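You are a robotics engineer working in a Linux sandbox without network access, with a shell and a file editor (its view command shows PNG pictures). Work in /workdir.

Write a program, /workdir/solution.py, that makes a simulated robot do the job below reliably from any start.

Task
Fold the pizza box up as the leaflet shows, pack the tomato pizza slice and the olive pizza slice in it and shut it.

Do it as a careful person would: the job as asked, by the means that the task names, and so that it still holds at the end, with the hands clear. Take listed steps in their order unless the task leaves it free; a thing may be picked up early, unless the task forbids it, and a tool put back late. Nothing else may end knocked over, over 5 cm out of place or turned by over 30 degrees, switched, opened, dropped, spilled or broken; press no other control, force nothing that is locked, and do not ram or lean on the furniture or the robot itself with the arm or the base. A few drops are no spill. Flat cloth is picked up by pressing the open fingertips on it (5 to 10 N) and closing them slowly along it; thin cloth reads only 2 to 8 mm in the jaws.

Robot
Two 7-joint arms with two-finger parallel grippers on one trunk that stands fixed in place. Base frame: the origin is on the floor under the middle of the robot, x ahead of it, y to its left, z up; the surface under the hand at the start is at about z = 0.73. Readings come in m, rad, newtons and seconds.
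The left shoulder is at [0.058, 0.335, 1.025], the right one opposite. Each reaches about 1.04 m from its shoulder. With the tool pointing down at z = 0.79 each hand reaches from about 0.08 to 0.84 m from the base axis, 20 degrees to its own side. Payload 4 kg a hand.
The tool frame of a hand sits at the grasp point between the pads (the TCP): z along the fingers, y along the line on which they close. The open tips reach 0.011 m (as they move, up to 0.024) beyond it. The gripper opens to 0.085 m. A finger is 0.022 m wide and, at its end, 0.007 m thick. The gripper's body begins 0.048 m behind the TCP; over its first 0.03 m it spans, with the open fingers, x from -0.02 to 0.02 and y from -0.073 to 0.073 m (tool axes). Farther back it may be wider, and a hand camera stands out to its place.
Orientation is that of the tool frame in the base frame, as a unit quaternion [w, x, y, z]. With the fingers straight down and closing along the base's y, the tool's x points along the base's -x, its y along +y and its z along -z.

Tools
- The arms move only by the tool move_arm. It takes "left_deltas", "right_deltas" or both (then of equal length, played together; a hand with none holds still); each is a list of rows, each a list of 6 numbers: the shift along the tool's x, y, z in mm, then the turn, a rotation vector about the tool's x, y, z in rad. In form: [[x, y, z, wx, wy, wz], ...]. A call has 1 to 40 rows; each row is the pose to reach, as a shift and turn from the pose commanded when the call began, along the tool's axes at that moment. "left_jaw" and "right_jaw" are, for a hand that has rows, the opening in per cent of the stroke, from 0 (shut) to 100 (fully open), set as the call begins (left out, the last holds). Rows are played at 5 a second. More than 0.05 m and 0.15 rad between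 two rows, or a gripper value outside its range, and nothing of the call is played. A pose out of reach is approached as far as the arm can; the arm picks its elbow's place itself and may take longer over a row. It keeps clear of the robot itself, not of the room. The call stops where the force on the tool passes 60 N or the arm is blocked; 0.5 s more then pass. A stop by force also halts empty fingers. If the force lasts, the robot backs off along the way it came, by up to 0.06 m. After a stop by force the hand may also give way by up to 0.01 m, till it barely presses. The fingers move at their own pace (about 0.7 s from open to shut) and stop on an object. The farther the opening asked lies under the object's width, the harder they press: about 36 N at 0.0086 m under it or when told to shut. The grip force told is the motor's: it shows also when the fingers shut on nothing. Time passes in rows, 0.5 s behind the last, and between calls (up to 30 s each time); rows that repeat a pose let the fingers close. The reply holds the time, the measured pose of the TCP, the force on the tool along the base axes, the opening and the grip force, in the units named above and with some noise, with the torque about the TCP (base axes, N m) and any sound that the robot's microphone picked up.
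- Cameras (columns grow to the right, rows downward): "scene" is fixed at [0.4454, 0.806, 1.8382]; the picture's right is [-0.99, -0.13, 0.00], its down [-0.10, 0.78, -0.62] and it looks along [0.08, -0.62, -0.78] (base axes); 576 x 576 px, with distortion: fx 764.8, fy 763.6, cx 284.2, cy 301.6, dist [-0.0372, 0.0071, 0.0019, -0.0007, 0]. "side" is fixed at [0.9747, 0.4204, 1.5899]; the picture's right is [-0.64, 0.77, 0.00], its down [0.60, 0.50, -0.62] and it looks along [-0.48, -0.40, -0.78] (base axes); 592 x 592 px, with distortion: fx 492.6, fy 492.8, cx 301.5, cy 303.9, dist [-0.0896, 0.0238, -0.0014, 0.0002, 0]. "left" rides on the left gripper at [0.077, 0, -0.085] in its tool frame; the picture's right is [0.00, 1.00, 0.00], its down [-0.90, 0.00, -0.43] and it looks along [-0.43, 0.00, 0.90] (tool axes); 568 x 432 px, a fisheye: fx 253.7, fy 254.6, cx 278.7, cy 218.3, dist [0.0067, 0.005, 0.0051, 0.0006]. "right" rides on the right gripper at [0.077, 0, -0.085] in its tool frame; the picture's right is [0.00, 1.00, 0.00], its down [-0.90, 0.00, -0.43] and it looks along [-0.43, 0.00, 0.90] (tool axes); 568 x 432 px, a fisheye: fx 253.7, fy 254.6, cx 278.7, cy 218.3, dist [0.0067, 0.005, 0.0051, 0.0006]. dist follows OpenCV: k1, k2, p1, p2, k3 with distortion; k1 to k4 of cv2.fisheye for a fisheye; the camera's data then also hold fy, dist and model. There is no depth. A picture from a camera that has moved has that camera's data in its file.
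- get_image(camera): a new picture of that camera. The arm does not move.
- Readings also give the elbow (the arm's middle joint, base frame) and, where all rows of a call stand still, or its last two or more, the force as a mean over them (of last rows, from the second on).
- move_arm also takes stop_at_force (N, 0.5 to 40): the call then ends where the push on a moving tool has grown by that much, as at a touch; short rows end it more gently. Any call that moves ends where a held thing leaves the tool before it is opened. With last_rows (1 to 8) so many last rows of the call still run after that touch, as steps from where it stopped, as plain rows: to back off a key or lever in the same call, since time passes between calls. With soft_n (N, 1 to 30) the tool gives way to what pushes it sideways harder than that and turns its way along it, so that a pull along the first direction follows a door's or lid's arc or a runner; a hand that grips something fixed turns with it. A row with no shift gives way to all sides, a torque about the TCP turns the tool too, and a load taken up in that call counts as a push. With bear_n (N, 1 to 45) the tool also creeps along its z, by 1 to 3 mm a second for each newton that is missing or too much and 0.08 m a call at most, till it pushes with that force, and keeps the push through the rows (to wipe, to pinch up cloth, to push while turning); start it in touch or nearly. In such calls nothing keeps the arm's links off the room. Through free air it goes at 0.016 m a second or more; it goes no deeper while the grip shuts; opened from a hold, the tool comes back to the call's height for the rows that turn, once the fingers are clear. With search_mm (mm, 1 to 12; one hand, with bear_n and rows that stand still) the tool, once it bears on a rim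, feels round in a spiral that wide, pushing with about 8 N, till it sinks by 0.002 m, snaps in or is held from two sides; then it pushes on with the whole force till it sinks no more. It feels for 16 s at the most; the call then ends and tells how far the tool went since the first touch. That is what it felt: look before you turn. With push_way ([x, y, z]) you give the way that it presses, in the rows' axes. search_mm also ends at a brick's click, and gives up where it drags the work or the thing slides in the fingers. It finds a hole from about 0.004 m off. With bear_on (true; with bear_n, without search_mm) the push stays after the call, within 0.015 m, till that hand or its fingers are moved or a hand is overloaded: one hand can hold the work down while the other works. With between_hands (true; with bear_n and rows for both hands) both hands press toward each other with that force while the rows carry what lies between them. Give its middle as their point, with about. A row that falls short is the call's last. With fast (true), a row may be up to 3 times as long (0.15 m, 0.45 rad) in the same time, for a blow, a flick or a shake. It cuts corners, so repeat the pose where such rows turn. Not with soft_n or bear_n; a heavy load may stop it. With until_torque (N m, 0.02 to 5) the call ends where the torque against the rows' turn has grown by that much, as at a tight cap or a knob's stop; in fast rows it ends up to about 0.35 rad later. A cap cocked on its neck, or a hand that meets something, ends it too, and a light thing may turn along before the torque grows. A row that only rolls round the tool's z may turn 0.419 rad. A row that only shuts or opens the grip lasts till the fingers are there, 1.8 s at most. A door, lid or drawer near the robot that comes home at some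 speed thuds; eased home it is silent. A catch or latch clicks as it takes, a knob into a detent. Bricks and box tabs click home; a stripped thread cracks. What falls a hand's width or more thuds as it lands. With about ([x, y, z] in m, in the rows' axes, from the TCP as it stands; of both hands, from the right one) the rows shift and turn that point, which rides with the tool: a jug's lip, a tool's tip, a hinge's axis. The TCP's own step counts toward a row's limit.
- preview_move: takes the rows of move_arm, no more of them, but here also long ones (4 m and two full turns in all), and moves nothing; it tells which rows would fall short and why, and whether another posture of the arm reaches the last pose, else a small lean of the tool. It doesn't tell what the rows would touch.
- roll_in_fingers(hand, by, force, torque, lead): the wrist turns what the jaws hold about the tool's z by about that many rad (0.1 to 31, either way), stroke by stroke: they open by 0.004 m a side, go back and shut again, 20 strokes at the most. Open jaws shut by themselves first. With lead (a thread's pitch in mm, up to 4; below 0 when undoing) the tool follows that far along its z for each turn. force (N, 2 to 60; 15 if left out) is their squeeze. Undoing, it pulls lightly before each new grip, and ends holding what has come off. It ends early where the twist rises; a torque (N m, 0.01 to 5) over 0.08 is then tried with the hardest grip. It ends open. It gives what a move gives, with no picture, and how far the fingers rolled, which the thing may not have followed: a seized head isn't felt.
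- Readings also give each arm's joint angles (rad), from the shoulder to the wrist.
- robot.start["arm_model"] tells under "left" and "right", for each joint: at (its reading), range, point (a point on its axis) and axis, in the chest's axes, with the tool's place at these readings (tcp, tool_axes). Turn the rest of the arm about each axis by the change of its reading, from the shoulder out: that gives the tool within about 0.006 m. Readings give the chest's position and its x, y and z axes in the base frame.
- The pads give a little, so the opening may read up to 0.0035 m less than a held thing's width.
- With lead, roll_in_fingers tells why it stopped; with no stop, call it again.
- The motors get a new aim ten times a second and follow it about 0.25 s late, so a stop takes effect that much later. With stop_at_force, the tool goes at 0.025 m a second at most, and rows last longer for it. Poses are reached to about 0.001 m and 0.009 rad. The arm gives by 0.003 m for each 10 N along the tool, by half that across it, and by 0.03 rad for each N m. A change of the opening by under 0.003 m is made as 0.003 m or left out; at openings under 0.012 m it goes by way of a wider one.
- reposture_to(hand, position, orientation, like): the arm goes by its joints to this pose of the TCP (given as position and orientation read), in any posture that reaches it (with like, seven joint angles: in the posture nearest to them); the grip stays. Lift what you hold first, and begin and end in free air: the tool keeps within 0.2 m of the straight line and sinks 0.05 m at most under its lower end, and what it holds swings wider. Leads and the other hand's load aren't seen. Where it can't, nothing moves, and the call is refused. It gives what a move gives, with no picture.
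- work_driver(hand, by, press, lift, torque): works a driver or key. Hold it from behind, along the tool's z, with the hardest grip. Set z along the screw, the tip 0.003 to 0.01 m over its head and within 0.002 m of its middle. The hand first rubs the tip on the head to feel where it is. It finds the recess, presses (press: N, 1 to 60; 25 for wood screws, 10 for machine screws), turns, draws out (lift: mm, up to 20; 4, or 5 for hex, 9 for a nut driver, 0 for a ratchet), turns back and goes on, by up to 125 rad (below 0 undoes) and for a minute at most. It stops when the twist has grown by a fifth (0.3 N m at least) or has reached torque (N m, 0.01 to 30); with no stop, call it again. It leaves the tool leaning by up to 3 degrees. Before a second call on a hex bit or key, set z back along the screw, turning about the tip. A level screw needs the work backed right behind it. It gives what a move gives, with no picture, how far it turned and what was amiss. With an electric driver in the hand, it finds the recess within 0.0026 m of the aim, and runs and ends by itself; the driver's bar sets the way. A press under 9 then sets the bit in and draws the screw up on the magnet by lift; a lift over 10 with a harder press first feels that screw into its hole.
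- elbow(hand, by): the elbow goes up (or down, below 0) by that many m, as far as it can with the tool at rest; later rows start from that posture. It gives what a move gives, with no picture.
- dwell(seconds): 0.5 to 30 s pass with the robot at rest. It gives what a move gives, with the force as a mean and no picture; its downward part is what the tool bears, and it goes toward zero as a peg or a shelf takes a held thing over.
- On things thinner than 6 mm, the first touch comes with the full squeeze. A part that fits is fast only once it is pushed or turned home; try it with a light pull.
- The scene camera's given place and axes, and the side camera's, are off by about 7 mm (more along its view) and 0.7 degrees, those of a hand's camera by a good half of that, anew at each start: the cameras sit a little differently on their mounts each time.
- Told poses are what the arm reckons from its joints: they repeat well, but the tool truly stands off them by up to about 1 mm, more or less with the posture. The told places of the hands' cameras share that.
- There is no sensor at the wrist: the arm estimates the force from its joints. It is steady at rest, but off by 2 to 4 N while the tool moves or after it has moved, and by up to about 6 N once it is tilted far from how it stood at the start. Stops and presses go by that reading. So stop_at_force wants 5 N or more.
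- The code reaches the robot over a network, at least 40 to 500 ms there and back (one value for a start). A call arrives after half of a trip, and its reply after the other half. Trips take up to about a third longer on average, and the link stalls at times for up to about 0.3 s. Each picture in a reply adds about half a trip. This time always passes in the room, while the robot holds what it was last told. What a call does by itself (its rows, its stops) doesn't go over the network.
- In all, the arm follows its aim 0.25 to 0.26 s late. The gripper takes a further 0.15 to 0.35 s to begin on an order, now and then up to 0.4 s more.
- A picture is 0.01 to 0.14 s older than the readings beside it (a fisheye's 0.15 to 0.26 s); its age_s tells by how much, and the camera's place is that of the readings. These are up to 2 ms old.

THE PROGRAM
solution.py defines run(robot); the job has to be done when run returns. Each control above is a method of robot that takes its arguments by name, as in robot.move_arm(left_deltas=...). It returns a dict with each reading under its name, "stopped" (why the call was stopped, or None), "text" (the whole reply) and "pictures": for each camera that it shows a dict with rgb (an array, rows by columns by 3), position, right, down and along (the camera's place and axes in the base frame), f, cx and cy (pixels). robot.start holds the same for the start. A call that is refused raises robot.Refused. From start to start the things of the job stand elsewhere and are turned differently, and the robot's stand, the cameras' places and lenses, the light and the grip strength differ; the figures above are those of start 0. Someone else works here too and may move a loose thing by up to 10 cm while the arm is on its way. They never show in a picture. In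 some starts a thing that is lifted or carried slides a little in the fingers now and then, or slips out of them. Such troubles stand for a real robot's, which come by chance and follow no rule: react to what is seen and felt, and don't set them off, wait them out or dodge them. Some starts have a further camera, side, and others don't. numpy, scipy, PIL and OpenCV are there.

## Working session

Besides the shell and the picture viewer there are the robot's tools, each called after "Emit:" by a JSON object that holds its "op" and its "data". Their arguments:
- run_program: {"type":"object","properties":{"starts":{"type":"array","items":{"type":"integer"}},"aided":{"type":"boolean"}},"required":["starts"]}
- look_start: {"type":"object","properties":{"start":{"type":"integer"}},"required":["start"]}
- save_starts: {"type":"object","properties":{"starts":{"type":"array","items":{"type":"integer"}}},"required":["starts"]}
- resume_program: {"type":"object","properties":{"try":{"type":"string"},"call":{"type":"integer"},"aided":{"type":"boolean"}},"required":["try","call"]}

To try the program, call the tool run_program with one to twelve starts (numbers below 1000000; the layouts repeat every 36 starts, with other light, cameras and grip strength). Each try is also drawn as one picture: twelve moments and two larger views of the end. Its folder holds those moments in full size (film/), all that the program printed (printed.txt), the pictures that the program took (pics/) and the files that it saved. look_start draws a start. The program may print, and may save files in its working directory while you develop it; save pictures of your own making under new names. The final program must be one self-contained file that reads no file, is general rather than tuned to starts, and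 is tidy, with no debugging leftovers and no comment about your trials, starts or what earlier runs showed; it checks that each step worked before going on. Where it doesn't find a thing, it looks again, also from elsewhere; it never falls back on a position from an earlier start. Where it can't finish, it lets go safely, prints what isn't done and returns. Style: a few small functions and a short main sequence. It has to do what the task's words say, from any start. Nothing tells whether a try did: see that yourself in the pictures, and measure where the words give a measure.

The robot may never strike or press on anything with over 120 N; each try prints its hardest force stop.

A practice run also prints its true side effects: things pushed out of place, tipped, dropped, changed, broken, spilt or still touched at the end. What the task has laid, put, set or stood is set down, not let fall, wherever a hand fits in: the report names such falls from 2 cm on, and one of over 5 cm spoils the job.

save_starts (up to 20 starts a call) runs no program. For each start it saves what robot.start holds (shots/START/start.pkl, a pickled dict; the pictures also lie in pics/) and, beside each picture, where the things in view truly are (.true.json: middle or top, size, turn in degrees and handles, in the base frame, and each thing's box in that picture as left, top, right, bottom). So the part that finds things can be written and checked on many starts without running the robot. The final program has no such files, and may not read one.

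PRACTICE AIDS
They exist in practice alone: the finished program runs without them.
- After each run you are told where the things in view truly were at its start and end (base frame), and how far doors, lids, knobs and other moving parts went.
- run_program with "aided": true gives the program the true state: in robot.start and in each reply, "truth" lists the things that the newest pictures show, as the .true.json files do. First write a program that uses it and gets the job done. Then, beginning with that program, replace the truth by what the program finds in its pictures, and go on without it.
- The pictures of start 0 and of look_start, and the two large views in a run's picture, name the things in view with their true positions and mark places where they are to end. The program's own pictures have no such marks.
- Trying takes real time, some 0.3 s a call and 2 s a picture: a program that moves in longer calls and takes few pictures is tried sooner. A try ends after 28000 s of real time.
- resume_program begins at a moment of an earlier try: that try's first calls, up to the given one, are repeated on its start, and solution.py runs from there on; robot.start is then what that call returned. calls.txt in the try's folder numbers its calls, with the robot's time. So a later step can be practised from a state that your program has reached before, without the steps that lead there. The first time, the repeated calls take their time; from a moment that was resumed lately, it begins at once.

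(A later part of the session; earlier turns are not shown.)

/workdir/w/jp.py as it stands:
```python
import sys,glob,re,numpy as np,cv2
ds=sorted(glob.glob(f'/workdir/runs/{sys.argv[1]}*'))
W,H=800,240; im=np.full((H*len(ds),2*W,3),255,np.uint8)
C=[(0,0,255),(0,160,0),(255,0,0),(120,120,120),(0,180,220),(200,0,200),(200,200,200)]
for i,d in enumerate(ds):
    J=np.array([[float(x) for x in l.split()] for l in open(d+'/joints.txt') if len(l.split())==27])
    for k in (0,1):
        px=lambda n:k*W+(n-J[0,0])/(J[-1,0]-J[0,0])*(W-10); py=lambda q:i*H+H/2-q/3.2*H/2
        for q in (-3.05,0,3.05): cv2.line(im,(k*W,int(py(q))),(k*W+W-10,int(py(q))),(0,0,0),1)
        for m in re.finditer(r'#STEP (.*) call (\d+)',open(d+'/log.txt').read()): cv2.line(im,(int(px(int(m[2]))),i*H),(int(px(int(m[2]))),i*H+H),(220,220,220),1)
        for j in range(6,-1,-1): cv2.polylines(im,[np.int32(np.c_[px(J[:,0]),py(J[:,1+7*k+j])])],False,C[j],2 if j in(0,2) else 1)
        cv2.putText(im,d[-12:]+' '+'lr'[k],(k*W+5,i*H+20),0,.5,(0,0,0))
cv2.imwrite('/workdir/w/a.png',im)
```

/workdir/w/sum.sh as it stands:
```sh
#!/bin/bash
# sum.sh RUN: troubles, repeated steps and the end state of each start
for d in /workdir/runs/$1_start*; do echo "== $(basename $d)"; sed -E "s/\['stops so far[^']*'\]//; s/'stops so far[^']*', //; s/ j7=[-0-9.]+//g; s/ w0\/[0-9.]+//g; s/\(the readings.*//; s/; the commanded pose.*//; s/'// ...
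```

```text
truly, at the start (base frame, m): pizza box middle [0.397, -0.149, 0.731], turned 167.0 degrees; tomato pizza slice middle [0.475, 0.139, 0.75], turned -167.0 degrees; pizza box inside top [0.397, -0.15, 0.732], turned 167.0 degrees; olive pizza slice middle [0.453, 0.222, 0.75], turned -162.0 degrees; pizza box left back ear middle [0.484, -0.292, 0.731], turned to 0.0 degrees (shut 90.0, open 0.0); serving board middle [0.464, 0.181, 0.736], turned 105.0 degrees; pizza box left side middle [0.511, -0.175, 0.731], turned to 0.0 degrees (shut 90.0, open 0.0); pizza box back wall middle [0.37, -0.267, 0.731], turned to -0.0 degrees (shut 90.0, open 0.0); bottle pump middle [0.551, 0.47, 0.796], turned 0.0 degrees; pizza box leaflet middle [0.738, -0.269, 0.863], turned -107.0 degrees; pizza box left lid wing middle [0.448, -0.409, 0.731], turned to 0.0 degrees (shut 90.0, open 0.0); pizza box left front ear middle [0.538, -0.057, 0.731], turned to -0.0 degrees (shut 90.0, open 0.0); pizza box lid middle [0.344, -0.381, 0.731], turned to 0.0 degrees (shut 90.0, open 0.0); pizza box front wall middle [0.424, -0.031, 0.731], turned to -0.0 degrees (shut 90.0, open 0.0); pizza box inner wall middle [0.437, 0.023, 0.731], turned to -0.0 degrees (shut 90.0, open 0.0); pizza box right back ear middle [0.256, -0.24, 0.731], turned to 0.0 degrees (shut 90.0, open 0.0)
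truly, at the end (base frame, m): pizza box middle [0.339, -0.052, 0.731], turned 180.0 degrees; tomato pizza slice middle [0.34, -0.107, 0.74], turned 180.0 degrees; pizza box inside top [0.339, -0.054, 0.732], turned 180.0 degrees; pizza box wall top middle [0.339, 0.04, 0.783], turned to 93.9 degrees (shut 90.0, open 0.0); pizza box lid middle [0.339, -0.058, 0.785], turned to 90.6 degrees (shut 90.0, open 0.0); pizza box lid flap middle [0.339, 0.034, 0.766], turned to 89.0 degrees (shut 90.0, open 0.0); pizza box front wall middle [0.339, 0.042, 0.757], turned to 89.5 degrees (shut 90.0, open 0.0); pizza box inner wall middle [0.339, 0.037, 0.757], turned to 85.3 degrees (shut 90.0, open 0.0); pizza box right front ear middle [0.277, 0.04, 0.756], turned to 89.6 degrees (shut 90.0, open 0.0); pizza box right lid wing middle [0.252, -0.053, 0.765], turned to 93.5 degrees (shut 90.0, open 0.0); pizza box left front ear middle [0.4, 0.04, 0.757], turned to 89.6 degrees (shut 90.0, open 0.0); pizza box back wall middle [0.338, -0.148, 0.757], turned to 87.8 degrees (shut 90.0, open 0.0); pizza box right back ear middle [0.276, -0.143, 0.756], turned to 92.5 degrees (shut 90.0, open 0.0); pizza box right side middle [0.248, -0.052, 0.757], turned to 90.8 degrees (shut 90.0, open 0.0); pizza box left lid wing middle [0.425, -0.054, 0.765], turned to 93.7 degrees (shut 90.0, open 0.0); pizza box left back ear middle [0.402, -0.144, 0.757], turned to 92.0 degrees (shut 90.0, open 0.0)
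truly, parts that move: pizza box left back ear turns from 90 (shut) to 0 (open) degrees: 0 at the start, -27.7 to 156.3 on the way, 92 at the end; pizza box left side turns from 90 (shut) to 0 (open) degrees: 0 at the start, 0 to 149.9 on the way, 90.1 at the end; pizza box back wall turns from 90 (shut) to 0 (open) degrees: -0 at the start, -2.4 to 90.5 on the way, 87.8 at the end; pizza box left lid wing turns from 90 (shut) to 0 (open) degrees: 0 at the start, 0 to 157.7 on the way, 93.7 at the end; pizza box left front ear turns from 90 (shut) to 0 (open) degrees: -0 at the start, -27.7 to 157.5 on the way, 89.6 at the end; pizza box lid turns from 90 (shut) to 0 (open) degrees: 0 at the start, -0.4 to 90.6 on the way, 90.6 at the end; pizza box front wall turns from 90 (shut) to 0 (open) degrees: -0 at the start, -0.1 to 90.8 on the way, 89.5 at the end; pizza box inner wall turns from 90 (shut) to 0 (open) degrees: -0 at the start, -0 to 107.1 on the way, 85.3 at the end

start 736: the program ran to its end; ended at 734 s after 353 calls; force stops 0; side effects: none; picture: runs/091_start736/film.png
truly, at the start (base frame, m): pizza box middle [0.449, -0.179, 0.731], turned 156.0 degrees; tomato pizza slice middle [0.443, 0.288, 0.75], turned -45.0 degrees; pizza box inside top [0.448, -0.18, 0.732], turned 156.0 degrees; olive pizza slice middle [0.384, 0.224, 0.75], turned -40.0 degrees; pizza box left side middle [0.556, -0.227, 0.731], turned to 0.0 degrees (shut 90.0, open 0.0); pizza box left back ear middle [0.507, -0.336, 0.731], turned to 0.0 degrees (shut 90.0, open 0.0); pizza box back wall middle [0.4, -0.289, 0.731], turned to -0.0 degrees (shut 90.0, open 0.0); serving board middle [0.414, 0.256, 0.736], turned -133.0 degrees; pizza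 box leaflet middle [0.746, -0.193, 0.863], turned -109.0 degrees; pizza box left front ear middle [0.605, -0.115, 0.731], turned to -0.0 degrees (shut 90.0, open 0.0); pizza box front wall middle [0.498, -0.069, 0.731], turned to -0.0 degrees (shut 90.0, open 0.0); pizza box right side middle [0.342, -0.132, 0.731], turned to 0.0 degrees (shut 90.0, open 0.0); pizza box wall top middle [0.509, -0.043, 0.731], turned to -0.0 degrees (shut 90.0, open 0.0); pizza box right back ear middle [0.294, -0.241, 0.731], turned to 0.0 degrees (shut 90.0, open 0.0); pizza box lid middle [0.352, -0.396, 0.731], turned to 0.0 degrees (shut 90.0, open 0.0); pizza box left lid wing middle [0.45, -0.444, 0.731], turned to 0.0 degrees (shut 90.0, open 0.0)
truly, at the end (base frame, m): pizza box middle [0.341, -0.007, 0.731], turned 180.0 degrees; tomato pizza slice middle [0.344, -0.059, 0.74], turned 0.0 degrees; pizza box inside top [0.34, -0.008, 0.732], turned 180.0 degrees; olive pizza slice middle [0.345, 0.015, 0.74], turned -1.0 degrees; pizza box wall top middle [0.341, 0.086, 0.783], turned to 94.3 degrees (shut 90.0, open 0.0); pizza box lid middle [0.34, -0.012, 0.783], turned to 92.5 degrees (shut 90.0, open 0.0); pizza box lid flap middle [0.341, 0.08, 0.76], turned to 87.4 degrees (shut 90.0, open 0.0); pizza box front wall middle [0.341, 0.088, 0.757], turned to 89.5 degrees (shut 90.0, open 0.0); pizza box inner wall middle [0.341, 0.083, 0.757], turned to 84.9 degrees (shut 90.0, open 0.0); pizza box right front ear middle [0.279, 0.086, 0.757], turned to 89.6 degrees (shut 90.0, open 0.0); pizza box left front ear middle [0.403, 0.085, 0.757], turned to 89.6 degrees (shut 90.0, open 0.0); pizza box right lid wing middle [0.254, -0.008, 0.762], turned to 93.8 degrees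 (shut 90.0, open 0.0); pizza box back wall middle [0.34, -0.102, 0.757], turned to 87.8 degrees (shut 90.0, open 0.0); pizza box right back ear middle [0.277, -0.098, 0.757], turned to 90.8 degrees (shut 90.0, open 0.0); pizza box right side middle [0.25, -0.006, 0.757], turned to 90.0 degrees (shut 90.0, open 0.0); pizza box left lid wing middle [0.427, -0.009, 0.762], turned to 93.0 degrees (shut 90.0, open 0.0)
truly, parts that move: pizza box left side turns from 90 (shut) to 0 (open) degrees: 0 at the start, 0 to 149.1 on the way, 89.7 at the end; pizza box left back ear turns from 90 (shut) to 0 (open) degrees: 0 at the start, -27.7 to 157.4 on the way, 90.6 at the end; pizza box back wall turns from 90 (shut) to 0 (open) degrees: -0 at the start, -3.8 to 90.5 on the way, 87.8 at the end; pizza box left front ear turns from 90 (shut) to 0 (open) degrees: -0 at the start, -27.7 to 160.3 on the way, 89.6 at the end; pizza box front wall turns from 90 (shut) to 0 (open) degrees: -0 at the start, -0.1 to 90.9 on the way, 89.5 at the end; pizza box right side turns from 90 (shut) to 0 (open) degrees: 0 at the start, 0 to 150.1 on the way, 90 at the end; pizza box wall top turns from 90 (shut) to 0 (open) degrees: -0 at the start, -0 to 100.6 on the way, 94.3 at the end; pizza box right back ear turns from 90 (shut) to 0 (open) degrees: 0 at the start, -27.7 to 159.3 on the way, 90.8 at the end
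```

```bash
cd /workdir; w/sum.sh 091 170; python3 w/jp.py 091; for d in runs/091*; do echo $d $(sed -n '/#STEP the front wall/,/#STEP the inner/p' $d/log.txt | grep -E "go .*fwall" | sed -E 's/.*j7=[^ ]* //; s/ (n|f)(fear|side)=[0-9]*//g; s/(fwall|wtop|iwall)=//g' | tr '\n' '|'); done
```

```text
== 091_start363
!13 t37 lay_out.drag l F[0, 7, 14] r F[6, 1, 17] box[404, -53, 731, 181, 0] [right hand out of reach, approached as far as the arm can: row 20 (row 20: joint 4 at its end
laying out the blank: the right hand cannot reach
!151 t321 lock_front.press_tabs l F[0, 2, 2] w32/1.2 wtop=88 iwall=55 nfear=92 ffear=90 [stopped in row 3 (left hand): the held thing left the tool
#END call 361 t729 {fwall: 90, wtop: 94, iwall: 85, bwall: 88, lid: 92, flap: 88, nside: 90, nwing: 94, nbear: 90, nfear: 90, fside: 90, fwing: 94, fbear: 90, ffear: 90}
== 091_start366
shutting the lid: the flap is not in the jaws
!359 t840 back_lid.lift_lid l F[-1, 0, 0] w52/0.0  [left hand out of reach, approached as far as the arm can: row 8 (row 8: joint 4 at its end (1 is at the shoulder); sho
shutting the lid: the left hand cannot reach
!368 t864 back_lid.lift_lid l F[-2, 2, 0] w52/0.1  [left hand out of reach, approached as far as the arm can: row 8 (row 8: joint 4 at its end (1 is at the shoulder); sho
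shutting the lid: the left hand cannot reach
!377 t885 back_lid.lift_lid l F[-1, 0, 1] w52/0.1  [left hand out of reach, approached as far as the arm can: row 8 (row 8: joint 4 at its end (1 is at the shoulder); sho
shutting the lid: the left hand cannot reach
Stopped: shutting the lid did not work. Not done: shutting the lid.
#END call 383 t897 {fwall: 90, wtop: 95, iwall: 84, bwall: 0, lid: 0, flap: 67, nside: 91, nwing: 93, nbear: 90, nfear: 90, fside: 90, fwing: 95, fbear: 88, ffear: 90}
== 091_start372
!146 t339 lock_front.press_tabs l F[-3, 1, 0] w32/1.7 wtop=94 iwall=49 nfear=90 [stopped in row 3 (left hand): the held thing left the tool
#END call 359 t794 {fwall: 90, wtop: 94, iwall: 86, bwall: 88, lid: 92, flap: 88, nside: 90, nwing: 92, nbear: 93, nfear: 90, fside: 90, fwing: 94, fbear: 91, ffear: 90}
== 091_start378
!148 t334 lock_front.press_tabs l F[-2, 1, 2] w32/0.3 wtop=82 iwall=73 nfear=90 ffear=90 [stopped in row 2 (left hand): the held thing left the tool
!150 t337 lock_front.press_tabs l F[-2, -1, -2] w19/0.9 wtop=78 iwall=87 [stopped in row 6 (left hand): the held thing left the tool
the near wing: the edge does not come up
#END call 392 t834 {fwall: 90, wtop: 92, iwall: 87, bwall: 88, lid: 92, flap: 87, nside: 90, nwing: 93, nbear: 92, nfear: 90, fside: 90, fwing: 95, fbear: 92, ffear: 90}
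== 091_start388
#END call 360 t860 {fwall: 90, wtop: 93, iwall: 86, bwall: 88, lid: 92, flap: 88, nside: 90, nwing: 94, nbear: 90, nfear: 90, fside: 90, fwing: 94, fbear: 90, ffear: 90}
== 091_start724
#END call 355 t752 {fwall: 90, wtop: 94, iwall: 86, bwall: 88, lid: 92, flap: 88, nside: 90, nwing: 95, nbear: 90, nfear: 90, fside: 90, fwing: 93, fbear: 90, ffear: 90}
== 091_start729
!314 t658 pack.put l F[0, -1, 2] w50/2.2 olive[341, -34, 740, 180, 0] [stopped in row 13 (left hand): the held thing left the tool
#END call 355 t758 {fwall: 90, wtop: 94, iwall: 85, bwall: 88, lid: 91, flap: 89, nside: 91, nwing: 94, nbear: 92, nfear: 90, fside: 90, fwing: 94, fbear: 92, ffear: 90}
== 091_start736
!148 t321 lock_front.press_tabs l F[2, 1, 1] w28/1.7 wtop=76 iwall=97 [stopped in row 6 (left hand): the held thing left the tool
#END call 353 t734 {fwall: 90, wtop: 94, iwall: 85, bwall: 88, lid: 92, flap: 87, nside: 90, nwing: 94, nbear: 91, nfear: 90, fside: 90, fwing: 93, fbear: 91, ffear: 90}
== 091_start742
!1 t1 survey.survey l F[1, 0, 0] r F[0, 0, 0] box[333, -35, 731, 179, 0] tomato[335, 295, 751, 18, 1] olive[364, 214, 752, 23, 1] leaflet[681, -51, 863, 282, 0] board[349
!2 t4 survey_from.reposture l F[1, 1, 0]  [head pan, tilt: [0.105, 1.201]]
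!3 t6 survey_from.reposture r F[0, -1, 0]  [head pan, tilt: [0.105, 1.201]]
!6 t15 survey_from.reposture l F[2, 0, 1]  [head pan, tilt: [0.105, 1.201]]
!7 t25 survey_from.reposture r F[0, 2, 0]  [head pan, tilt: [0.105, 1.201]]
!10 t30 pull_from_under.travel l F[1, 0, 0] r F[-2, 1, -1]  [head pan, tilt: [0.105, 1.201]]
!11 t31 lay_out.pull_from_under l F[1, 0, 1] r F[-2, 0, 0]  [head pan, tilt: [0.105, 1.201]]
!12 t33 lay_out.pull_from_under l F[0, 1, 6] r F[-4, -2, 23]  [head pan, tilt: [0.105, 1.201]]
!13 t36 lay_out.pull_from_under l F[0, 0, 4] r F[0, 10, 26] box[334, -149, 731, 179, 0] [head pan, tilt: [0.105, 1.201]]
!14 t38 look.lift l F[0, 1, 0] r F[-1, 0, 1] box[333, -152, 731, 179, 0] [head pan, tilt: [0.105, 1.201]]
!15 t41 look.travel l F[2, 1, 0] r F[-1, 0, -1]  [head pan, tilt: [0.105, 1.201]]
!18 t44 drag.travel l F[1, 1, 1] r F[-2, 0, -1]  [head pan, tilt: [0.105, 1.201]]
!19 t46 lay_out.drag l F[1, 2, 0] r F[0, 0, -2]  [head pan, tilt: [0.105, 1.201]]
!20 t47 lay_out.drag l F[-1, 4, 13] r F[-2, 1, 16]  [head pan, tilt: [0.105, 1.201]]
!21 t50 lay_out.drag l F[0, -3, 11] r F[-5, -5, 15] box[358, -115, 731, 180, 0] [head pan, tilt: [0.105, 1.201]]
!22 t51 look.lift l F[2, 2, 1] r F[0, 0, -1]  [head pan, tilt: [0.105, 1.201]]
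!23 t53 look.travel l F[1, 1, 0] r F[-1, 0, 0]  [head pan, tilt: [0.105, 1.201]]
!26 t55 look.lift l F[1, 2, 0] r F[-1, 0, 0]  [head pan, tilt: [0.105, 1.201]]
!27 t56 look.travel l F[2, 0, 0] r F[-1, 2, 0]  [head pan, tilt: [0.105, 1.201]]
!30 t59 hold.travel l F[1, 1, 0] r F[-2, 0, 0]  [head pan, tilt: [0.105, 1.201]]
!32 t61 fold_side.hold r F[-1, 0, -1]  [head pan, tilt: [0.105, 1.201]]
!33 t62 hold.bear r F[0, -3, 30]  [head pan, tilt: [0.105, 1.201]]
!34 t64 seat.go l F[2, 1, 0]  [head pan, tilt: [0.105, 1.201]]
!35 t66 seat.go l F[-14, 1, 8]  [head pan, tilt: [0.105, 1.201]]
!36 t69 rise.go l F[-12, 1, 0] nside=18 [head pan, tilt: [0.105, 1.201]]
!37 t70 seat.go l F[0, 2, -1] nside=3 [head pan, tilt: [0.105, 1.201]]
!38 t71 seat.go l F[-13, 2, 8]  [head pan, tilt: [0.105, 1.201]]
!39 t72 seat.go l F[-14, 1, 8]  [head pan, tilt: [0.105, 1.201]]
!40 t74 rise.go l F[-13, 0, 2] nside=24 box[360, -112, 731, 179, 0] [head pan, tilt: [0.105, 1.201]]
!41 t76 rise.go l F[-7, 0, 3] nside=46 [head pan, tilt: [0.105, 1.201]]
!42 t79 fold.go l F[-5, 2, 11] nside=147 nbear=-16 nfear=-16 [head pan, tilt: [0.105, 1.201]]
!43 t89 fold.wait l F[-2, 0, 6] nside=150 nbear=-29 nfear=-29 [head pan, tilt: [0.105, 1.201]]
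!44 t92 fold.go l F[2, 0, -1] nside=89 nbear=-13 nfear=-13 [head pan, tilt: [0.105, 1.201]]
!45 t93 look.lift l F[0, 2, -1] r F[-2, 1, 0]  [head pan, tilt: [0.105, 1.201]]
!46 t95 look.travel l F[1, 0, 1] r F[-1, 1, 0]  [head pan, tilt: [0.105, 1.201]]
!49 t102 hold.travel l F[0, 0, 0] r F[-2, -1, 1]  [head pan, tilt: [0.105, 1.201]]
!51 t104 fold_side.hold l F[1, 1, 1]  [head pan, tilt: [0.105, 1.201]]
!52 t106 hold.bear l F[-1, 7, 31]  [head pan, tilt: [0.105, 1.201]]
!53 t108 seat.go r F[-1, 0, 1]  [head pan, tilt: [0.105, 1.201]]
!54 t110 seat.go r F[12, 0, 1]  [head pan, tilt: [0.105, 1.201]]
!55 t112 rise.go r F[9, -2, 1] fside=23 box[358, -115, 731, 179, 0] [head pan, tilt: [0.105, 1.201]]
!56 t114 seat.go r F[-2, 0, -1] fside=5 [head pan, tilt: [0.105, 1.201]]
!57 t115 seat.go r F[11, 0, 1]  [head pan, tilt: [0.105, 1.201]]
!58 t116 seat.go r F[12, 0, 0]  [head pan, tilt: [0.105, 1.201]]
!59 t118 rise.go r F[8, -2, 1] fside=30 [head pan, tilt: [0.105, 1.201]]
!60 t119 rise.go r F[5, -1, 3] fside=49 [head pan, tilt: [0.105, 1.201]]
!61 t122 fold.go r F[3, -2, 7] fside=146 fbear=-14 ffear=-14 [head pan, tilt: [0.105, 1.201]]
!62 t133 fold.wait l F[-2, 4, 30] fside=150 fbear=-28 ffear=-28 [head pan, tilt: [0.105, 1.201]]
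!63 t136 fold.go r F[-2, 0, -1] fside=89 fbear=-12 ffear=-12 [head pan, tilt: [0.105, 1.201]]
!64 t137 look.lift l F[4, 2, 1] r F[0, 0, -1]  [head pan, tilt: [0.105, 1.201]]
!65 t143 look.travel l F[1, 1, -1] r F[-1, 1, 0]  [head pan, tilt: [0.105, 1.201]]
!68 t146 hold.travel l F[2, 1, 1] r F[0, 0, -2]  [head pan, tilt: [0.105, 1.201]]
!70 t149 fold_ear.hold r F[-2, 1, -1]  [head pan, tilt: [0.105, 1.201]]
!71 t150 hold.bear r F[-2, -2, 29]  [head pan, tilt: [0.105, 1.201]]
!72 t152 fold_ear l F[0, 1, 1]  [head pan, tilt: [0.105, 1.201]]
!73 t157 fold_ear l F[1, 1, 1] nside=84 nfear=167 box[363, -118, 731, 176, 0] [head pan, tilt: [0.105, 1.201]]
!74 t166 fold_ear.wait l F[1, 1, 2]  [head pan, tilt: [0.105, 1.201]]
!75 t168 fold_ear l F[1, -1, 0] nfear=100 [head pan, tilt: [0.105, 1.201]]
!76 t169 look.lift l F[0, 0, -2] r F[0, 1, 0]  [head pan, tilt: [0.105, 1.201]]
!77 t171 look.travel l F[2, 0, -1] r F[0, 0, -1]  [head pan, tilt: [0.105, 1.201]]
!80 t174 hold.travel l F[1, 0, -1] r F[0, 1, -1]  [head pan, tilt: [0.105, 1.201]]
!82 t176 fold_ear.hold r F[-3, 0, 0]  [head pan, tilt: [0.105, 1.201]]
!83 t178 hold.bear r F[-2, -1, 28]  [head pan, tilt: [0.105, 1.201]]
!84 t180 fold_ear l F[1, 0, 0]  [head pan, tilt: [0.105, 1.201]]
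!85 t184 fold_ear l F[0, 0, -1] fside=83 ffear=158 [head pan, tilt: [0.105, 1.201]]
!86 t193 fold_ear.wait l F[0, 0, -1]  [head pan, tilt: [0.105, 1.201]]
!87 t195 fold_ear l F[1, 0, 0] ffear=94 [head pan, tilt: [0.105, 1.201]]
!88 t196 look.lift l F[1, 0, 0] r F[-2, 1, -2]  [head pan, tilt: [0.105, 1.201]]
!89 t198 look.travel l F[1, 0, 0] r F[-1, 1, -1]  [head pan, tilt: [0.105, 1.201]]
!92 t202 hold.travel l F[2, -1, -1] r F[-1, 0, -1]  [head pan, tilt: [0.105, 1.201]]
!94 t205 fold_ear.hold r F[-2, 1, 0]  [head pan, tilt: [0.105, 1.201]]
!95 t206 hold.bear r F[-3, 0, 30]  [head pan, tilt: [0.105, 1.201]]
!96 t208 fold_ear l F[1, 1, 1]  [head pan, tilt: [0.105, 1.201]]
!97 t213 fold_ear l F[2, 0, 0] nbear=157 [head pan, tilt: [0.105, 1.201]]
!98 t222 fold_ear.wait l F[2, 0, 0]  [head pan, tilt: [0.105, 1.201]]
!99 t223 fold_ear l F[1, 2, -1] nbear=93 [head pan, tilt: [0.105, 1.201]]
!100 t225 look.lift l F[1, 1, 0] r F[0, -1, -2]  [head pan, tilt: [0.105, 1.201]]
!101 t227 look.travel l F[1, 0, 0] r F[1, 0, 0]  [head pan, tilt: [0.105, 1.201]]
!104 t230 hold.travel l F[1, 2, 1] r F[-1, 0, 0]  [head pan, tilt: [0.105, 1.201]]
!106 t232 fold_ear.hold l F[1, 2, 3]  [head pan, tilt: [0.105, 1.201]]
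!107 t234 hold.bear l F[-1, 7, 30]  [head pan, tilt: [0.105, 1.201]]
!108 t236 fold_ear r F[-2, 0, 1]  [head pan, tilt: [0.105, 1.201]]
!109 t240 fold_ear r F[-1, 0, 0] fbear=158 [head pan, tilt: [0.105, 1.201]]
!110 t249 fold_ear.wait l F[-1, 6, 29]  [head pan, tilt: [0.105, 1.201]]
!111 t251 fold_ear r F[-2, 1, -1] fbear=94 [head pan, tilt: [0.105, 1.201]]
!112 t253 look.lift l F[1, 2, 1] r F[-1, 1, 0]  [head pan, tilt: [0.105, 1.201]]
!113 t255 look.travel l F[1, 1, -1] r F[0, -1, -2]  [head pan, tilt: [0.105, 1.201]]
!116 t258 hold.travel l F[0, 2, 0] r F[0, -1, 0]  [head pan, tilt: [0.105, 1.201]]
!118 t260 raise_front.hold r F[0, 0, -1]  [head pan, tilt: [0.105, 1.201]]
!119 t262 hold.bear r F[-2, -2, 30]  [head pan, tilt: [0.105, 1.201]]
!120 t263 raise_front.straighten_sides l F[1, 0, 1]  [head pan, tilt: [0.105, 1.201]]
!121 t265 raise_front.straighten_sides l F[-4, 1, 0] nside=92 [head pan, tilt: [0.105, 1.201]]
!122 t267 raise_front.straighten_sides l F[2, 0, 0]  [head pan, tilt: [0.105, 1.201]]
!123 t269 raise_front.straighten_sides l F[0, 0, 0]  [head pan, tilt: [0.105, 1.201]]
!124 t271 raise_front.straighten_sides l F[1, 1, 0] fside=91 [head pan, tilt: [0.105, 1.201]]
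!125 t272 raise_front.straighten_sides l F[3, 0, 0]  [head pan, tilt: [0.105, 1.201]]
!126 t276 raise_front.travel l F[2, 0, 0]  [head pan, tilt: [0.105, 1.201]]
!127 t278 seat.go l F[0, 0, 0]  [head pan, tilt: [0.105, 1.201]]
!128 t279 seat.go l F[1, 12, 11]  [head pan, tilt: [0.105, 1.201]]
!129 t280 seat.go l F[1, 15, 11]  [head pan, tilt: [0.105, 1.201]]
!130 t283 rise.go l F[3, 13, 4] wtop=10 iwall=11 [head pan, tilt: [0.105, 1.201]]
!131 t284 seat.go l F[1, 0, -1] wtop=0 iwall=0 [head pan, tilt: [0.105, 1.201]]
!132 t286 seat.go l F[3, 14, 9]  [head pan, tilt: [0.105, 1.201]]
!133 t289 rise.go l F[2, 2, 0] fwall=24 wtop=29 iwall=17 [head pan, tilt: [0.105, 1.201]]
!134 t293 raise_front.wait l F[2, 2, 0]  [head pan, tilt: [0.105, 1.201]]
!135 t295 raise_front.go l F[2, 1, -1] fwall=6 wtop=11 iwall=4 [head pan, tilt: [0.105, 1.201]]
!136 t300 raise_front.go l F[2, 4, 0] fwall=91 wtop=22 iwall=10 [head pan, tilt: [0.105, 1.201]]
!137 t303 raise_front.go l F[1, 0, 0] fwall=43 wtop=13 iwall=6 [head pan, tilt: [0.105, 1.201]]
!138 t309 raise_front.go l F[-2, 6, 22] fwall=91 wtop=83 iwall=13 nfear=105 ffear=104 [head pan, tilt: [0.105, 1.201]]
!139 t317 raise_front.wait l F[-2, 6, 20] wtop=89 [head pan, tilt: [0.105, 1.201]]
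!140 t321 raise_front.go l F[1, 0, 0] fwall=52 wtop=51 iwall=6 nfear=99 ffear=94 [head pan, tilt: [0.105, 1.201]]
!141 t322 look.lift l F[1, 0, 1] r F[-2, 1, -1]  [head pan, tilt: [0.105, 1.201]]
!142 t326 look.travel l F[1, 1, -1] r F[0, 0, -2]  [head pan, tilt: [0.105, 1.201]]
!145 t333 hold.travel l F[2, 2, 1] r F[-1, -1, 0]  [head pan, tilt: [0.105, 1.201]]
!147 t336 press_tabs.hold r F[-1, 0, -1]  [head pan, tilt: [0.105, 1.201]]
!148 t338 hold.bear r F[-1, -3, 30]  [head pan, tilt: [0.105, 1.201]]
!149 t340 lock_front.press_tabs l F[2, 2, 0] w32/0.1  [head pan, tilt: [0.105, 1.201]]
!150 t344 lock_front.press_tabs l F[0, 2, 1] w32/0.2 fwall=82 wtop=58 [head pan, tilt: [0.105, 1.201]]
!151 t346 lock_front.press_tabs l F[1, 2, 2] w32/0.1 fwall=85 wtop=71 [head pan, tilt: [0.105, 1.201]]
!152 t348 lock_front.press_tabs l F[0, 2, 1] w32/0.2 wtop=83 iwall=10 [head pan, tilt: [0.105, 1.201]]
!153 t350 lock_front.press_tabs l F[1, 1, 4] w32/0.2 fwall=91 wtop=92 iwall=16 [head pan, tilt: [0.105, 1.201]]
!154 t351 lock_front.press_tabs l F[2, 2, 1] w32/0.0 wtop=99 iwall=35 nfear=92 [head pan, tilt: [0.105, 1.201]]
!155 t352 lock_front.press_tabs l F[2, 0, 2] w32/0.6 iwall=43 ffear=91 [head pan, tilt: [0.105, 1.201]]
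!156 t353 lock_front.press_tabs l F[0, 2, 5] w32/0.0 wtop=102 iwall=50 [head pan, tilt: [0.105, 1.201]]
!157 t355 lock_front.press_tabs l F[2, -2, 0] w20/5.7 wtop=98 iwall=65 nfear=90 [head pan, tilt: [0.105, 1.201]]
!158 t358 lock_front.press_tabs l F[-1, -1, -4] w6/35.7 wtop=74 iwall=106 [head pan, tilt: [0.105, 1.201]]
!159 t359 press_tabs.lift r F[-2, 1, -2]  [head pan, tilt: [0.105, 1.201]]
!160 t362 lock_front.press_tabs r F[-1, 1, 0]  [head pan, tilt: [0.105, 1.201]]
!161 t363 press_tabs.bear r F[-8, -6, 45] wtop=78 iwall=102 [head pan, tilt: [0.105, 1.201]]
!163 t369 press_tabs.wait l F[3, 4, -3] w9/2.0  [head pan, tilt: [0.105, 1.201]]
!164 t370 press_tabs.lift r F[0, 0, 4] bwall=-0 box[363, -117, 731, 176, 0] [head pan, tilt: [0.105, 1.201]]
!165 t371 lock_front.press_tabs r F[-1, -2, -1]  [head pan, tilt: [0.105, 1.201]]
!166 t374 press_tabs.grip l F[1, 1, -1] w85/0.1  [head pan, tilt: [0.105, 1.201]]
!167 t375 lock_front.press_tabs l F[0, 1, -1] w85/0.0  [head pan, tilt: [0.105, 1.201]]
!168 t377 look.lift l F[1, 1, -2] w85/0.0 r F[-1, -2, -1]  [head pan, tilt: [0.105, 1.201]]
!169 t382 look.travel l F[1, 1, -1] r F[-2, 1, 1]  [head pan, tilt: [0.105, 1.201]]
!172 t385 carry.travel l F[2, 1, 0] w40/0.0  [head pan, tilt: [0.105, 1.201]]
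!174 t388 raise_back.carry l F[1, 0, 1] w40/0.0  [head pan, tilt: [0.105, 1.201]]
!175 t390 raise_back.carry l F[0, 0, 1] w6/36.0  [head pan, tilt: [0.105, 1.201]]
!176 t392 raise_back.carry l F[1, 0, 0] w6/35.7 box[359, -9, 731, 180, 0] [head pan, tilt: [0.105, 1.201]]
!177 t394 carry.grip l F[1, 1, 0] w30/0.1 wtop=94 [head pan, tilt: [0.105, 1.201]]
!178 t396 look.lift l F[2, 0, 0] w30/0.0 r F[-2, 1, 1]  [head pan, tilt: [0.105, 1.201]]
!179 t397 look.travel l F[1, 0, 0] r F[-1, 0, -1]  [head pan, tilt: [0.105, 1.201]]
!182 t402 hold.travel l F[2, 2, 1] r F[-1, 2, 0]  [head pan, tilt: [0.105, 1.201]]
!184 t404 fold_flap.hold l F[1, 2, 1]  [head pan, tilt: [0.105, 1.201]]
!185 t406 hold.bear l F[0, 10, 30]  [head pan, tilt: [0.105, 1.201]]
!186 t407 seat.go r F[0, 1, -1]  [head pan, tilt: [0.105, 1.201]]
!187 t409 seat.go r F[0, -16, 1]  [head pan, tilt: [0.105, 1.201]]
!188 t412 rise.go r F[-1, -14, 4] flap=27 [head pan, tilt: [0.105, 1.201]]
!189 t413 seat.go r F[-1, 0, 0] flap=7 [head pan, tilt: [0.105, 1.201]]
!190 t414 seat.go r F[0, -17, 0]  [head pan, tilt: [0.105, 1.201]]
!191 t416 rise.go r F[-1, -10, 3] flap=36 [head pan, tilt: [0.105, 1.201]]
!192 t418 rise.go r F[0, -3, 1] flap=55 [head pan, tilt: [0.105, 1.201]]
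!193 t420 fold.go r F[1, -1, 0] flap=138 [head pan, tilt: [0.105, 1.201]]
!194 t431 fold.wait l F[0, 10, 31]  [head pan, tilt: [0.105, 1.201]]
!195 t434 fold.go r F[0, 0, 0] flap=81 [head pan, tilt: [0.105, 1.201]]
!196 t435 look.lift l F[2, 2, 1] r F[0, 0, -1]  [head pan, tilt: [0.105, 1.201]]
!197 t438 look.travel l F[1, -1, 0] r F[1, 0, 0]  [head pan, tilt: [0.105, 1.201]]
!200 t442 hold.travel l F[2, 1, 2] r F[0, 0, -1]  [head pan, tilt: [0.105, 1.201]]
!202 t445 raise_back.hold l F[2, 2, 2]  [head pan, tilt: [0.105, 1.201]]
!203 t447 hold.bear l F[-2, 4, 27]  [head pan, tilt: [0.105, 1.201]]
!204 t449 raise_back.grip r F[0, -1, -1] w56/0.1  [head pan, tilt: [0.105, 1.201]]
!205 t451 raise_back r F[-1, 1, -2] w56/0.0  [head pan, tilt: [0.105, 1.201]]
!206 t454 raise_back.pinch r F[-1, -2, -1] w2/29.5 flap=90 [head pan, tilt: [0.105, 1.201]]
!207 t462 raise_back r F[-1, 0, 2] w2/29.2 bwall=77 lid=14 flap=-1 [head pan, tilt: [0.105, 1.201]]
!208 t468 raise_back r F[-1, -2, 0] w2/29.1 bwall=0 lid=-0 flap=90 [head pan, tilt: [0.105, 1.201]]
!209 t471 raise_back.grip r F[-1, -2, -1] w85/0.0 bwall=3 flap=38 [head pan, tilt: [0.105, 1.201]]
!210 t472 look.lift l F[1, 0, 1] r F[-1, 1, -2] w85/0.1  [head pan, tilt: [0.105, 1.201]]
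!211 t474 look.travel l F[0, 1, 0] r F[0, 1, 0]  [head pan, tilt: [0.105, 1.201]]
!214 t477 look.lift l F[0, 1, 0] r F[0, 1, -1]  [head pan, tilt: [0.105, 1.201]]
!215 t479 look.travel l F[0, 0, 0] r F[0, 1, -1]  [head pan, tilt: [0.105, 1.201]]
!218 t484 hold.travel l F[0, 1, 0] r F[-1, 1, -1]  [head pan, tilt: [0.105, 1.201]]
!220 t486 fold_wing.hold r F[-1, 0, 0]  [head pan, tilt: [0.105, 1.201]]
!221 t488 hold.bear r F[-2, -2, 29] flap=33 [head pan, tilt: [0.105, 1.201]]
!222 t490 seat.go l F[1, 0, 0]  [head pan, tilt: [0.105, 1.201]]
!223 t491 seat.go l F[-12, 1, 5]  [head pan, tilt: [0.105, 1.201]]
!224 t492 seat.go l F[-10, 1, 5]  [head pan, tilt: [0.105, 1.201]]
!225 t495 rise.go l F[-10, 0, -1] nwing=19 [head pan, tilt: [0.105, 1.201]]
!226 t496 seat.go l F[0, 1, -1] nwing=3 [head pan, tilt: [0.105, 1.201]]
!227 t498 seat.go l F[-9, 2, 5]  [head pan, tilt: [0.105, 1.201]]
!228 t500 rise.go l F[-8, 0, 1] bwall=0 nwing=24 box[362, -9, 732, 180, 0] [head pan, tilt: [0.105, 1.201]]
!229 t501 rise.go l F[-8, 2, 4] nwing=43 [head pan, tilt: [0.105, 1.201]]
!230 t504 fold.go l F[0, 2, 2] nwing=156 [head pan, tilt: [0.105, 1.201]]
!231 t515 fold.wait l F[2, 1, 2]  [head pan, tilt: [0.105, 1.201]]
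!232 t518 fold.go l F[0, -1, 0] nwing=93 [head pan, tilt: [0.105, 1.201]]
!233 t519 look.lift l F[0, 0, 0] r F[0, 1, -2]  [head pan, tilt: [0.105, 1.201]]
!234 t522 look.travel l F[0, 0, -1] r F[-1, 2, -2]  [head pan, tilt: [0.105, 1.201]]
!237 t525 carry.travel l F[1, 1, 1] w40/0.0  [head pan, tilt: [0.105, 1.201]]
!239 t528 fold_wing.carry l F[0, 0, 1] w40/0.0  [head pan, tilt: [0.105, 1.201]]
!240 t530 fold_wing.carry l F[0, 0, 0] w6/35.6 iwall=86 [head pan, tilt: [0.105, 1.201]]
!241 t532 fold_wing.carry l F[1, 0, -2] w6/36.2 box[309, -10, 731, 180, 0] [head pan, tilt: [0.105, 1.201]]
!242 t534 carry.grip l F[1, 0, -2] w30/0.1  [head pan, tilt: [0.105, 1.201]]
!243 t535 look.lift l F[2, 0, 0] w30/0.0 r F[-1, 1, -2]  [head pan, tilt: [0.105, 1.201]]
!244 t537 look.travel l F[1, 0, 1] r F[0, 1, 0]  [head pan, tilt: [0.105, 1.201]]
!247 t542 hold.travel l F[3, 0, 2] r F[-1, 1, 0]  [head pan, tilt: [0.105, 1.201]]
!249 t544 fold_wing.hold l F[2, 2, 1]  [head pan, tilt: [0.105, 1.201]]
!250 t546 hold.bear l F[1, 10, 31]  [head pan, tilt: [0.105, 1.201]]
!251 t548 seat.go r F[-1, -1, 0]  [head pan, tilt: [0.105, 1.201]]
!252 t550 seat.go r F[12, -3, 2]  [head pan, tilt: [0.105, 1.201]]
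!253 t552 rise.go r F[12, -2, 2] fwing=24 [head pan, tilt: [0.105, 1.201]]
!254 t553 seat.go r F[0, 0, -1] fwing=6 [head pan, tilt: [0.105, 1.201]]
!255 t555 seat.go r F[12, -1, 2]  [head pan, tilt: [0.105, 1.201]]
!256 t557 rise.go r F[8, 0, 1] fwing=30 [head pan, tilt: [0.105, 1.201]]
!257 t558 rise.go r F[6, 0, 2] fwing=48 [head pan, tilt: [0.105, 1.201]]
!258 t561 fold.go r F[0, 0, 2] fwing=158 [head pan, tilt: [0.105, 1.201]]
!259 t572 fold.wait l F[0, 6, 30]  [head pan, tilt: [0.105, 1.201]]
!260 t575 fold.go r F[0, 0, 0] fwing=94 [head pan, tilt: [0.105, 1.201]]
!261 t576 look.lift l F[2, 1, 0] r F[1, 0, 0]  [head pan, tilt: [0.105, 1.201]]
!262 t579 look.travel l F[1, 2, 0] r F[0, 0, -1]  [head pan, tilt: [0.105, 1.201]]
!265 t586 hold.travel l F[1, 2, 2] r F[-1, 1, 0]  [head pan, tilt: [0.105, 1.201]]
!267 t588 fold_flap.hold l F[2, 1, 1]  [head pan, tilt: [0.105, 1.201]]
!268 t590 hold.bear l F[1, 10, 32]  [head pan, tilt: [0.105, 1.201]]
!269 t592 fold.go r F[-1, 1, -2]  [head pan, tilt: [0.105, 1.201]]
!270 t593 rise.go r F[0, 1, -1] flap=49 [head pan, tilt: [0.105, 1.201]]
!271 t594 rise.go r F[1, 1, 0] flap=60 [head pan, tilt: [0.105, 1.201]]
!272 t597 fold.go r F[1, 0, 0] flap=119 [head pan, tilt: [0.105, 1.201]]
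!273 t608 fold.wait l F[1, 9, 31]  [head pan, tilt: [0.105, 1.201]]
!274 t610 fold.go r F[0, 1, 1] flap=63 [head pan, tilt: [0.105, 1.201]]
!275 t612 look.lift l F[2, 1, 1] r F[1, 0, 2]  [head pan, tilt: [0.105, 1.201]]
!276 t615 look.travel l F[0, 0, 1] r F[0, -1, 0]  [head pan, tilt: [0.105, 1.201]]
!279 t618 slices_seen.lift l F[0, 0, 1]  [head pan, tilt: [0.105, 1.201]]
!280 t620 slices_seen.travel l F[0, 0, 2]  [head pan, tilt: [0.105, 1.201]]
!282 t622 unwind.lift l F[0, 0, 2]  [head pan, tilt: [0.105, 1.201]]
!283 t625 unwind.reposture l F[-1, 0, 1]  [head pan, tilt: [0.105, 1.201]]
!284 t626 slices_seen.lift l F[-1, 0, 1]  [head pan, tilt: [0.105, 1.201]]
!285 t628 slices_seen.travel l F[1, 1, 2]  [head pan, tilt: [0.105, 1.201]]
!287 t630 slices_seen.lift l F[1, 0, 1]  [head pan, tilt: [0.105, 1.201]]
!288 t631 slices_seen.travel l F[1, 1, 1]  [head pan, tilt: [0.105, 1.201]]
!290 t633 pick.travel l F[1, 1, 0] w70/0.1  [head pan, tilt: [0.105, 1.201]]
!291 t634 pack.pick l F[1, 0, 2] w70/0.0  [head pan, tilt: [0.105, 1.201]]
!293 t638 pack.pick l F[1, 1, 0] w71/0.2  [head pan, tilt: [0.105, 1.201]]
!294 t640 grip_slice.grip l F[1, 0, 0] w58/0.1  [head pan, tilt: [0.105, 1.201]]
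!295 t642 grip_slice.grip l F[1, 0, 2] w50/2.1  [head pan, tilt: [0.105, 1.201]]
!296 t644 pick.lift l F[1, 2, -2] w49/1.4 tomato[335, 295, 808, 18, 0] [head pan, tilt: [0.105, 1.201]]
!297 t648 put.travel l F[1, 1, -1] w49/1.8 tomato[312, -60, 804, 0, 0] [head pan, tilt: [0.105, 1.201]]
!299 t653 pack.put l F[1, 0, 1] w50/1.7 tomato[312, -61, 740, 0, 0] [head pan, tilt: [0.105, 1.201], stopped in row 13 (left hand): the held thing left the tool
!300 t654 pack.put l F[2, 0, 3] w50/2.3  [head pan, tilt: [0.105, 1.201]]
!301 t656 put.grip l F[2, 0, 0] w58/0.0  [head pan, tilt: [0.105, 1.201]]
!302 t658 put.lift l F[1, 1, 0] w58/0.0  [head pan, tilt: [0.105, 1.201]]
!303 t659 slices_seen.lift l F[2, 2, 0] w58/0.1  [head pan, tilt: [0.105, 1.201]]
!304 t660 slices_seen.travel l F[1, 2, 0]  [head pan, tilt: [0.105, 1.201]]
!306 t662 unwind.lift l F[1, 2, 0]  [head pan, tilt: [0.105, 1.201]]
!307 t663 unwind.reposture l F[1, 1, 0]  [head pan, tilt: [0.105, 1.201]]
!308 t664 slices_seen.lift l F[1, 1, 0]  [head pan, tilt: [0.105, 1.201]]
!309 t667 slices_seen.travel l F[1, 0, 0]  [head pan, tilt: [0.105, 1.201]]
!311 t668 slices_seen.lift l F[1, 0, 0]  [head pan, tilt: [0.105, 1.201]]
!312 t670 slices_seen.travel l F[1, 0, 0]  [head pan, tilt: [0.105, 1.201]]
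!314 t672 pick.travel l F[1, 2, 0] w70/0.2  [head pan, tilt: [0.105, 1.201]]
!315 t674 pack.pick l F[1, 2, 1] w71/0.0  [head pan, tilt: [0.105, 1.201]]
!317 t677 pack.pick l F[1, 2, 0] w70/0.1  [head pan, tilt: [0.105, 1.201]]
!318 t679 grip_slice.grip l F[2, 1, 0] w58/0.1  [head pan, tilt: [0.105, 1.201]]
!319 t681 grip_slice.grip l F[2, 1, 1] w50/1.8  [head pan, tilt: [0.105, 1.201]]
!320 t683 pick.lift l F[3, 2, -1] w49/1.9 olive[365, 214, 808, 24, 0] [head pan, tilt: [0.105, 1.201]]
!321 t686 put.travel l F[1, 1, 1] w49/1.6 olive[310, 13, 803, 0, 0] [head pan, tilt: [0.105, 1.201]]
!323 t690 pack.put l F[1, 0, 0] w49/1.9 olive[310, 14, 740, 0, 0] [head pan, tilt: [0.105, 1.201]]
!324 t692 put.grip l F[0, 1, 1] w58/0.1  [head pan, tilt: [0.105, 1.201]]
!325 t694 put.lift l F[0, 0, 0] w58/0.1  [head pan, tilt: [0.105, 1.201]]
!326 t695 slices_seen.lift l F[0, 0, 0] w58/0.0  [head pan, tilt: [0.105, 1.201]]
!327 t697 slices_seen.travel l F[2, 1, -1]  [head pan, tilt: [0.105, 1.201]]
!329 t698 unwind.lift l F[2, 1, -1]  [head pan, tilt: [0.105, 1.201]]
!330 t700 unwind.reposture l F[1, 1, 0]  [head pan, tilt: [0.105, 1.201]]
!331 t701 look.lift l F[2, 1, 0] r F[0, 0, 0]  [head pan, tilt: [0.105, 1.201]]
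!332 t702 look.travel l F[1, 2, 1] r F[-1, 1, 0]  [head pan, tilt: [0.105, 1.201]]
!335 t707 lift_lid.travel r F[0, 0, -2]  [head pan, tilt: [0.105, 1.201]]
!336 t710 lift_lid.travel l F[2, 2, 0] w52/0.0  [head pan, tilt: [0.105, 1.201]]
!338 t714 back_lid.lift_lid l F[3, 1, 2] w52/0.1  [head pan, tilt: [0.105, 1.201]]
!339 t717 lift_lid.pinch l F[4, 1, 5] w2/29.4 flap=100 box[309, -21, 731, 180, 0] tomato[311, -76, 740, 0, 0] olive[311, 0, 740, 359, 0] [head pan, tilt: [0.105, 1.201]]
!340 t721 back_lid.lift_lid l F[2, 0, 2] w2/29.2 bwall=48 lid=8 flap=76 box[307, -6, 731, 180, 0] tomato[310, -61, 740, 0, 0] olive[309, 14, 740, 359, 0] [head pan, tilt:
!341 t724 back_lid.travel r F[1, -1, 0] w80/0.0  [head pan, tilt: [0.105, 1.201]]
!342 t726 shut.back_lid r F[1, 0, 0] w80/0.0  [head pan, tilt: [0.105, 1.201]]
!343 t728 back_lid.grip l F[2, 1, 2] w50/0.0 flap=64 [head pan, tilt: [0.105, 1.201]]
!344 t729 shut.back_lid l F[2, 2, 0] w50/0.1  [head pan, tilt: [0.105, 1.201]]
!345 t732 shut.travel l F[2, 1, 1]  [head pan, tilt: [0.105, 1.201]]
!346 t736 shut l F[2, 3, 2]  [head pan, tilt: [0.105, 1.201]]
!347 t741 shut r F[0, 0, 0] w80/0.0 bwall=90 lid=70 [head pan, tilt: [0.105, 1.201]]
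!348 t744 shut l F[2, 2, 1]  [head pan, tilt: [0.105, 1.201]]
!349 t747 shut l F[3, 3, 1] bwall=86 lid=75 flap=104 fbear=90 [head pan, tilt: [0.105, 1.201]]
!350 t749 shut l F[3, 2, 0] r F[-1, 0, -1] w80/0.5 lid=83 flap=93 [head pan, tilt: [0.105, 1.201]]
!351 t751 shut l F[4, 2, 2]  [head pan, tilt: [0.105, 1.201]]
!352 t753 shut r F[0, 1, 1] w80/0.3 lid=93 flap=87 nbear=90 [head pan, tilt: [0.105, 1.201]]
!353 t759 shut.wait l F[3, 2, 2]  [head pan, tilt: [0.105, 1.201]]
!354 t761 shut r F[0, 2, 0] w80/0.0  [head pan, tilt: [0.105, 1.201]]
!355 t763 look.lift l F[2, 0, 2] r F[-1, 0, -1] w80/0.0  [head pan, tilt: [0.105, 1.201]]
!356 t766 look.travel l F[2, 0, 2] r F[-2, 0, 0]  [head pan, tilt: [0.105, 1.201]]
!359 t790 wait l F[1, 1, 1]  [head pan, tilt: [0.105, 1.201]]
!360 t790 look.lift l F[1, 1, 1] r F[-2, 0, 0]  [head pan, tilt: [0.105, 1.201]]
!361 t792 look.travel l F[1, 0, 1] r F[-1, 0, 0]  [head pan, tilt: [0.105, 1.201]]
#END call 363 t792 {fwall: 90, wtop: 93, iwall: 86, bwall: 88, lid: 93, flap: 87, nside: 91, nwing: 93, nbear: 90, nfear: 90, fside: 90, fwing: 94, fbear: 90, ffear: 90}
== 091_start751
!307 t627 pack.pick l F[0, -1, -2] w70/0.2  [stopped in row 1 (left hand): the held thing left the tool
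!310 t632 grip_slice.grip l F[0, 0, -2] w50/1.1  [stopped in row 6 (left hand): the held thing left the tool
#END call 355 t736 {fwall: 90, wtop: 94, iwall: 86, bwall: 88, lid: 93, flap: 87, nside: 90, nwing: 92, nbear: 90, nfear: 90, fside: 90, fwing: 93, fbear: 90, ffear: 90}
runs/091_start363 24 29 16 |6 11 3 |91 22 10 |42 13 5 |91 83 12 |52 51 5 |
runs/091_start366 26 27 15 |8 10 2 |90 22 9 |43 13 4 |91 83 13 |52 53 4 |
runs/091_start372 65 61 17 |28 29 6 |91 83 19 |52 52 7 |
runs/091_start378 25 29 15 |7 11 2 |91 23 9 |43 14 4 |91 82 13 |52 50 4 |
runs/091_start388 25 26 20 |7 10 6 |90 21 14 |43 12 8 |91 78 18 |52 48 9 |
runs/091_start724 24 28 18 |6 10 5 |91 21 12 |42 13 7 |91 81 17 |52 50 8 |
runs/091_start729 24 29 16 |7 11 3 |91 23 10 |43 13 4 |91 86 14 |52 53 5 |
runs/091_start736 24 29 15 |6 11 2 |91 22 8 |42 13 4 |91 83 12 |52 52 4 |
runs/091_start742 24 29 17 ['head pan, tilt: [0.105, 1.201]']|6 11 4 ['head pan, tilt: [0.105, 1.201]']|91 22 10 ['head pan, tilt: [0.105, 1.201]']|43 13 6 ['head pan, tilt: [0.105, 1.201]']|91 83 13 ['head pan, tilt: [0.105, 1.201]']|52 51 6 ['head pan, tilt: [0.105, 1.201]']|
runs/091_start751 24 28 17 |7 10 5 |90 21 11 |42 13 6 |91 82 15 |52 51 7 |
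```

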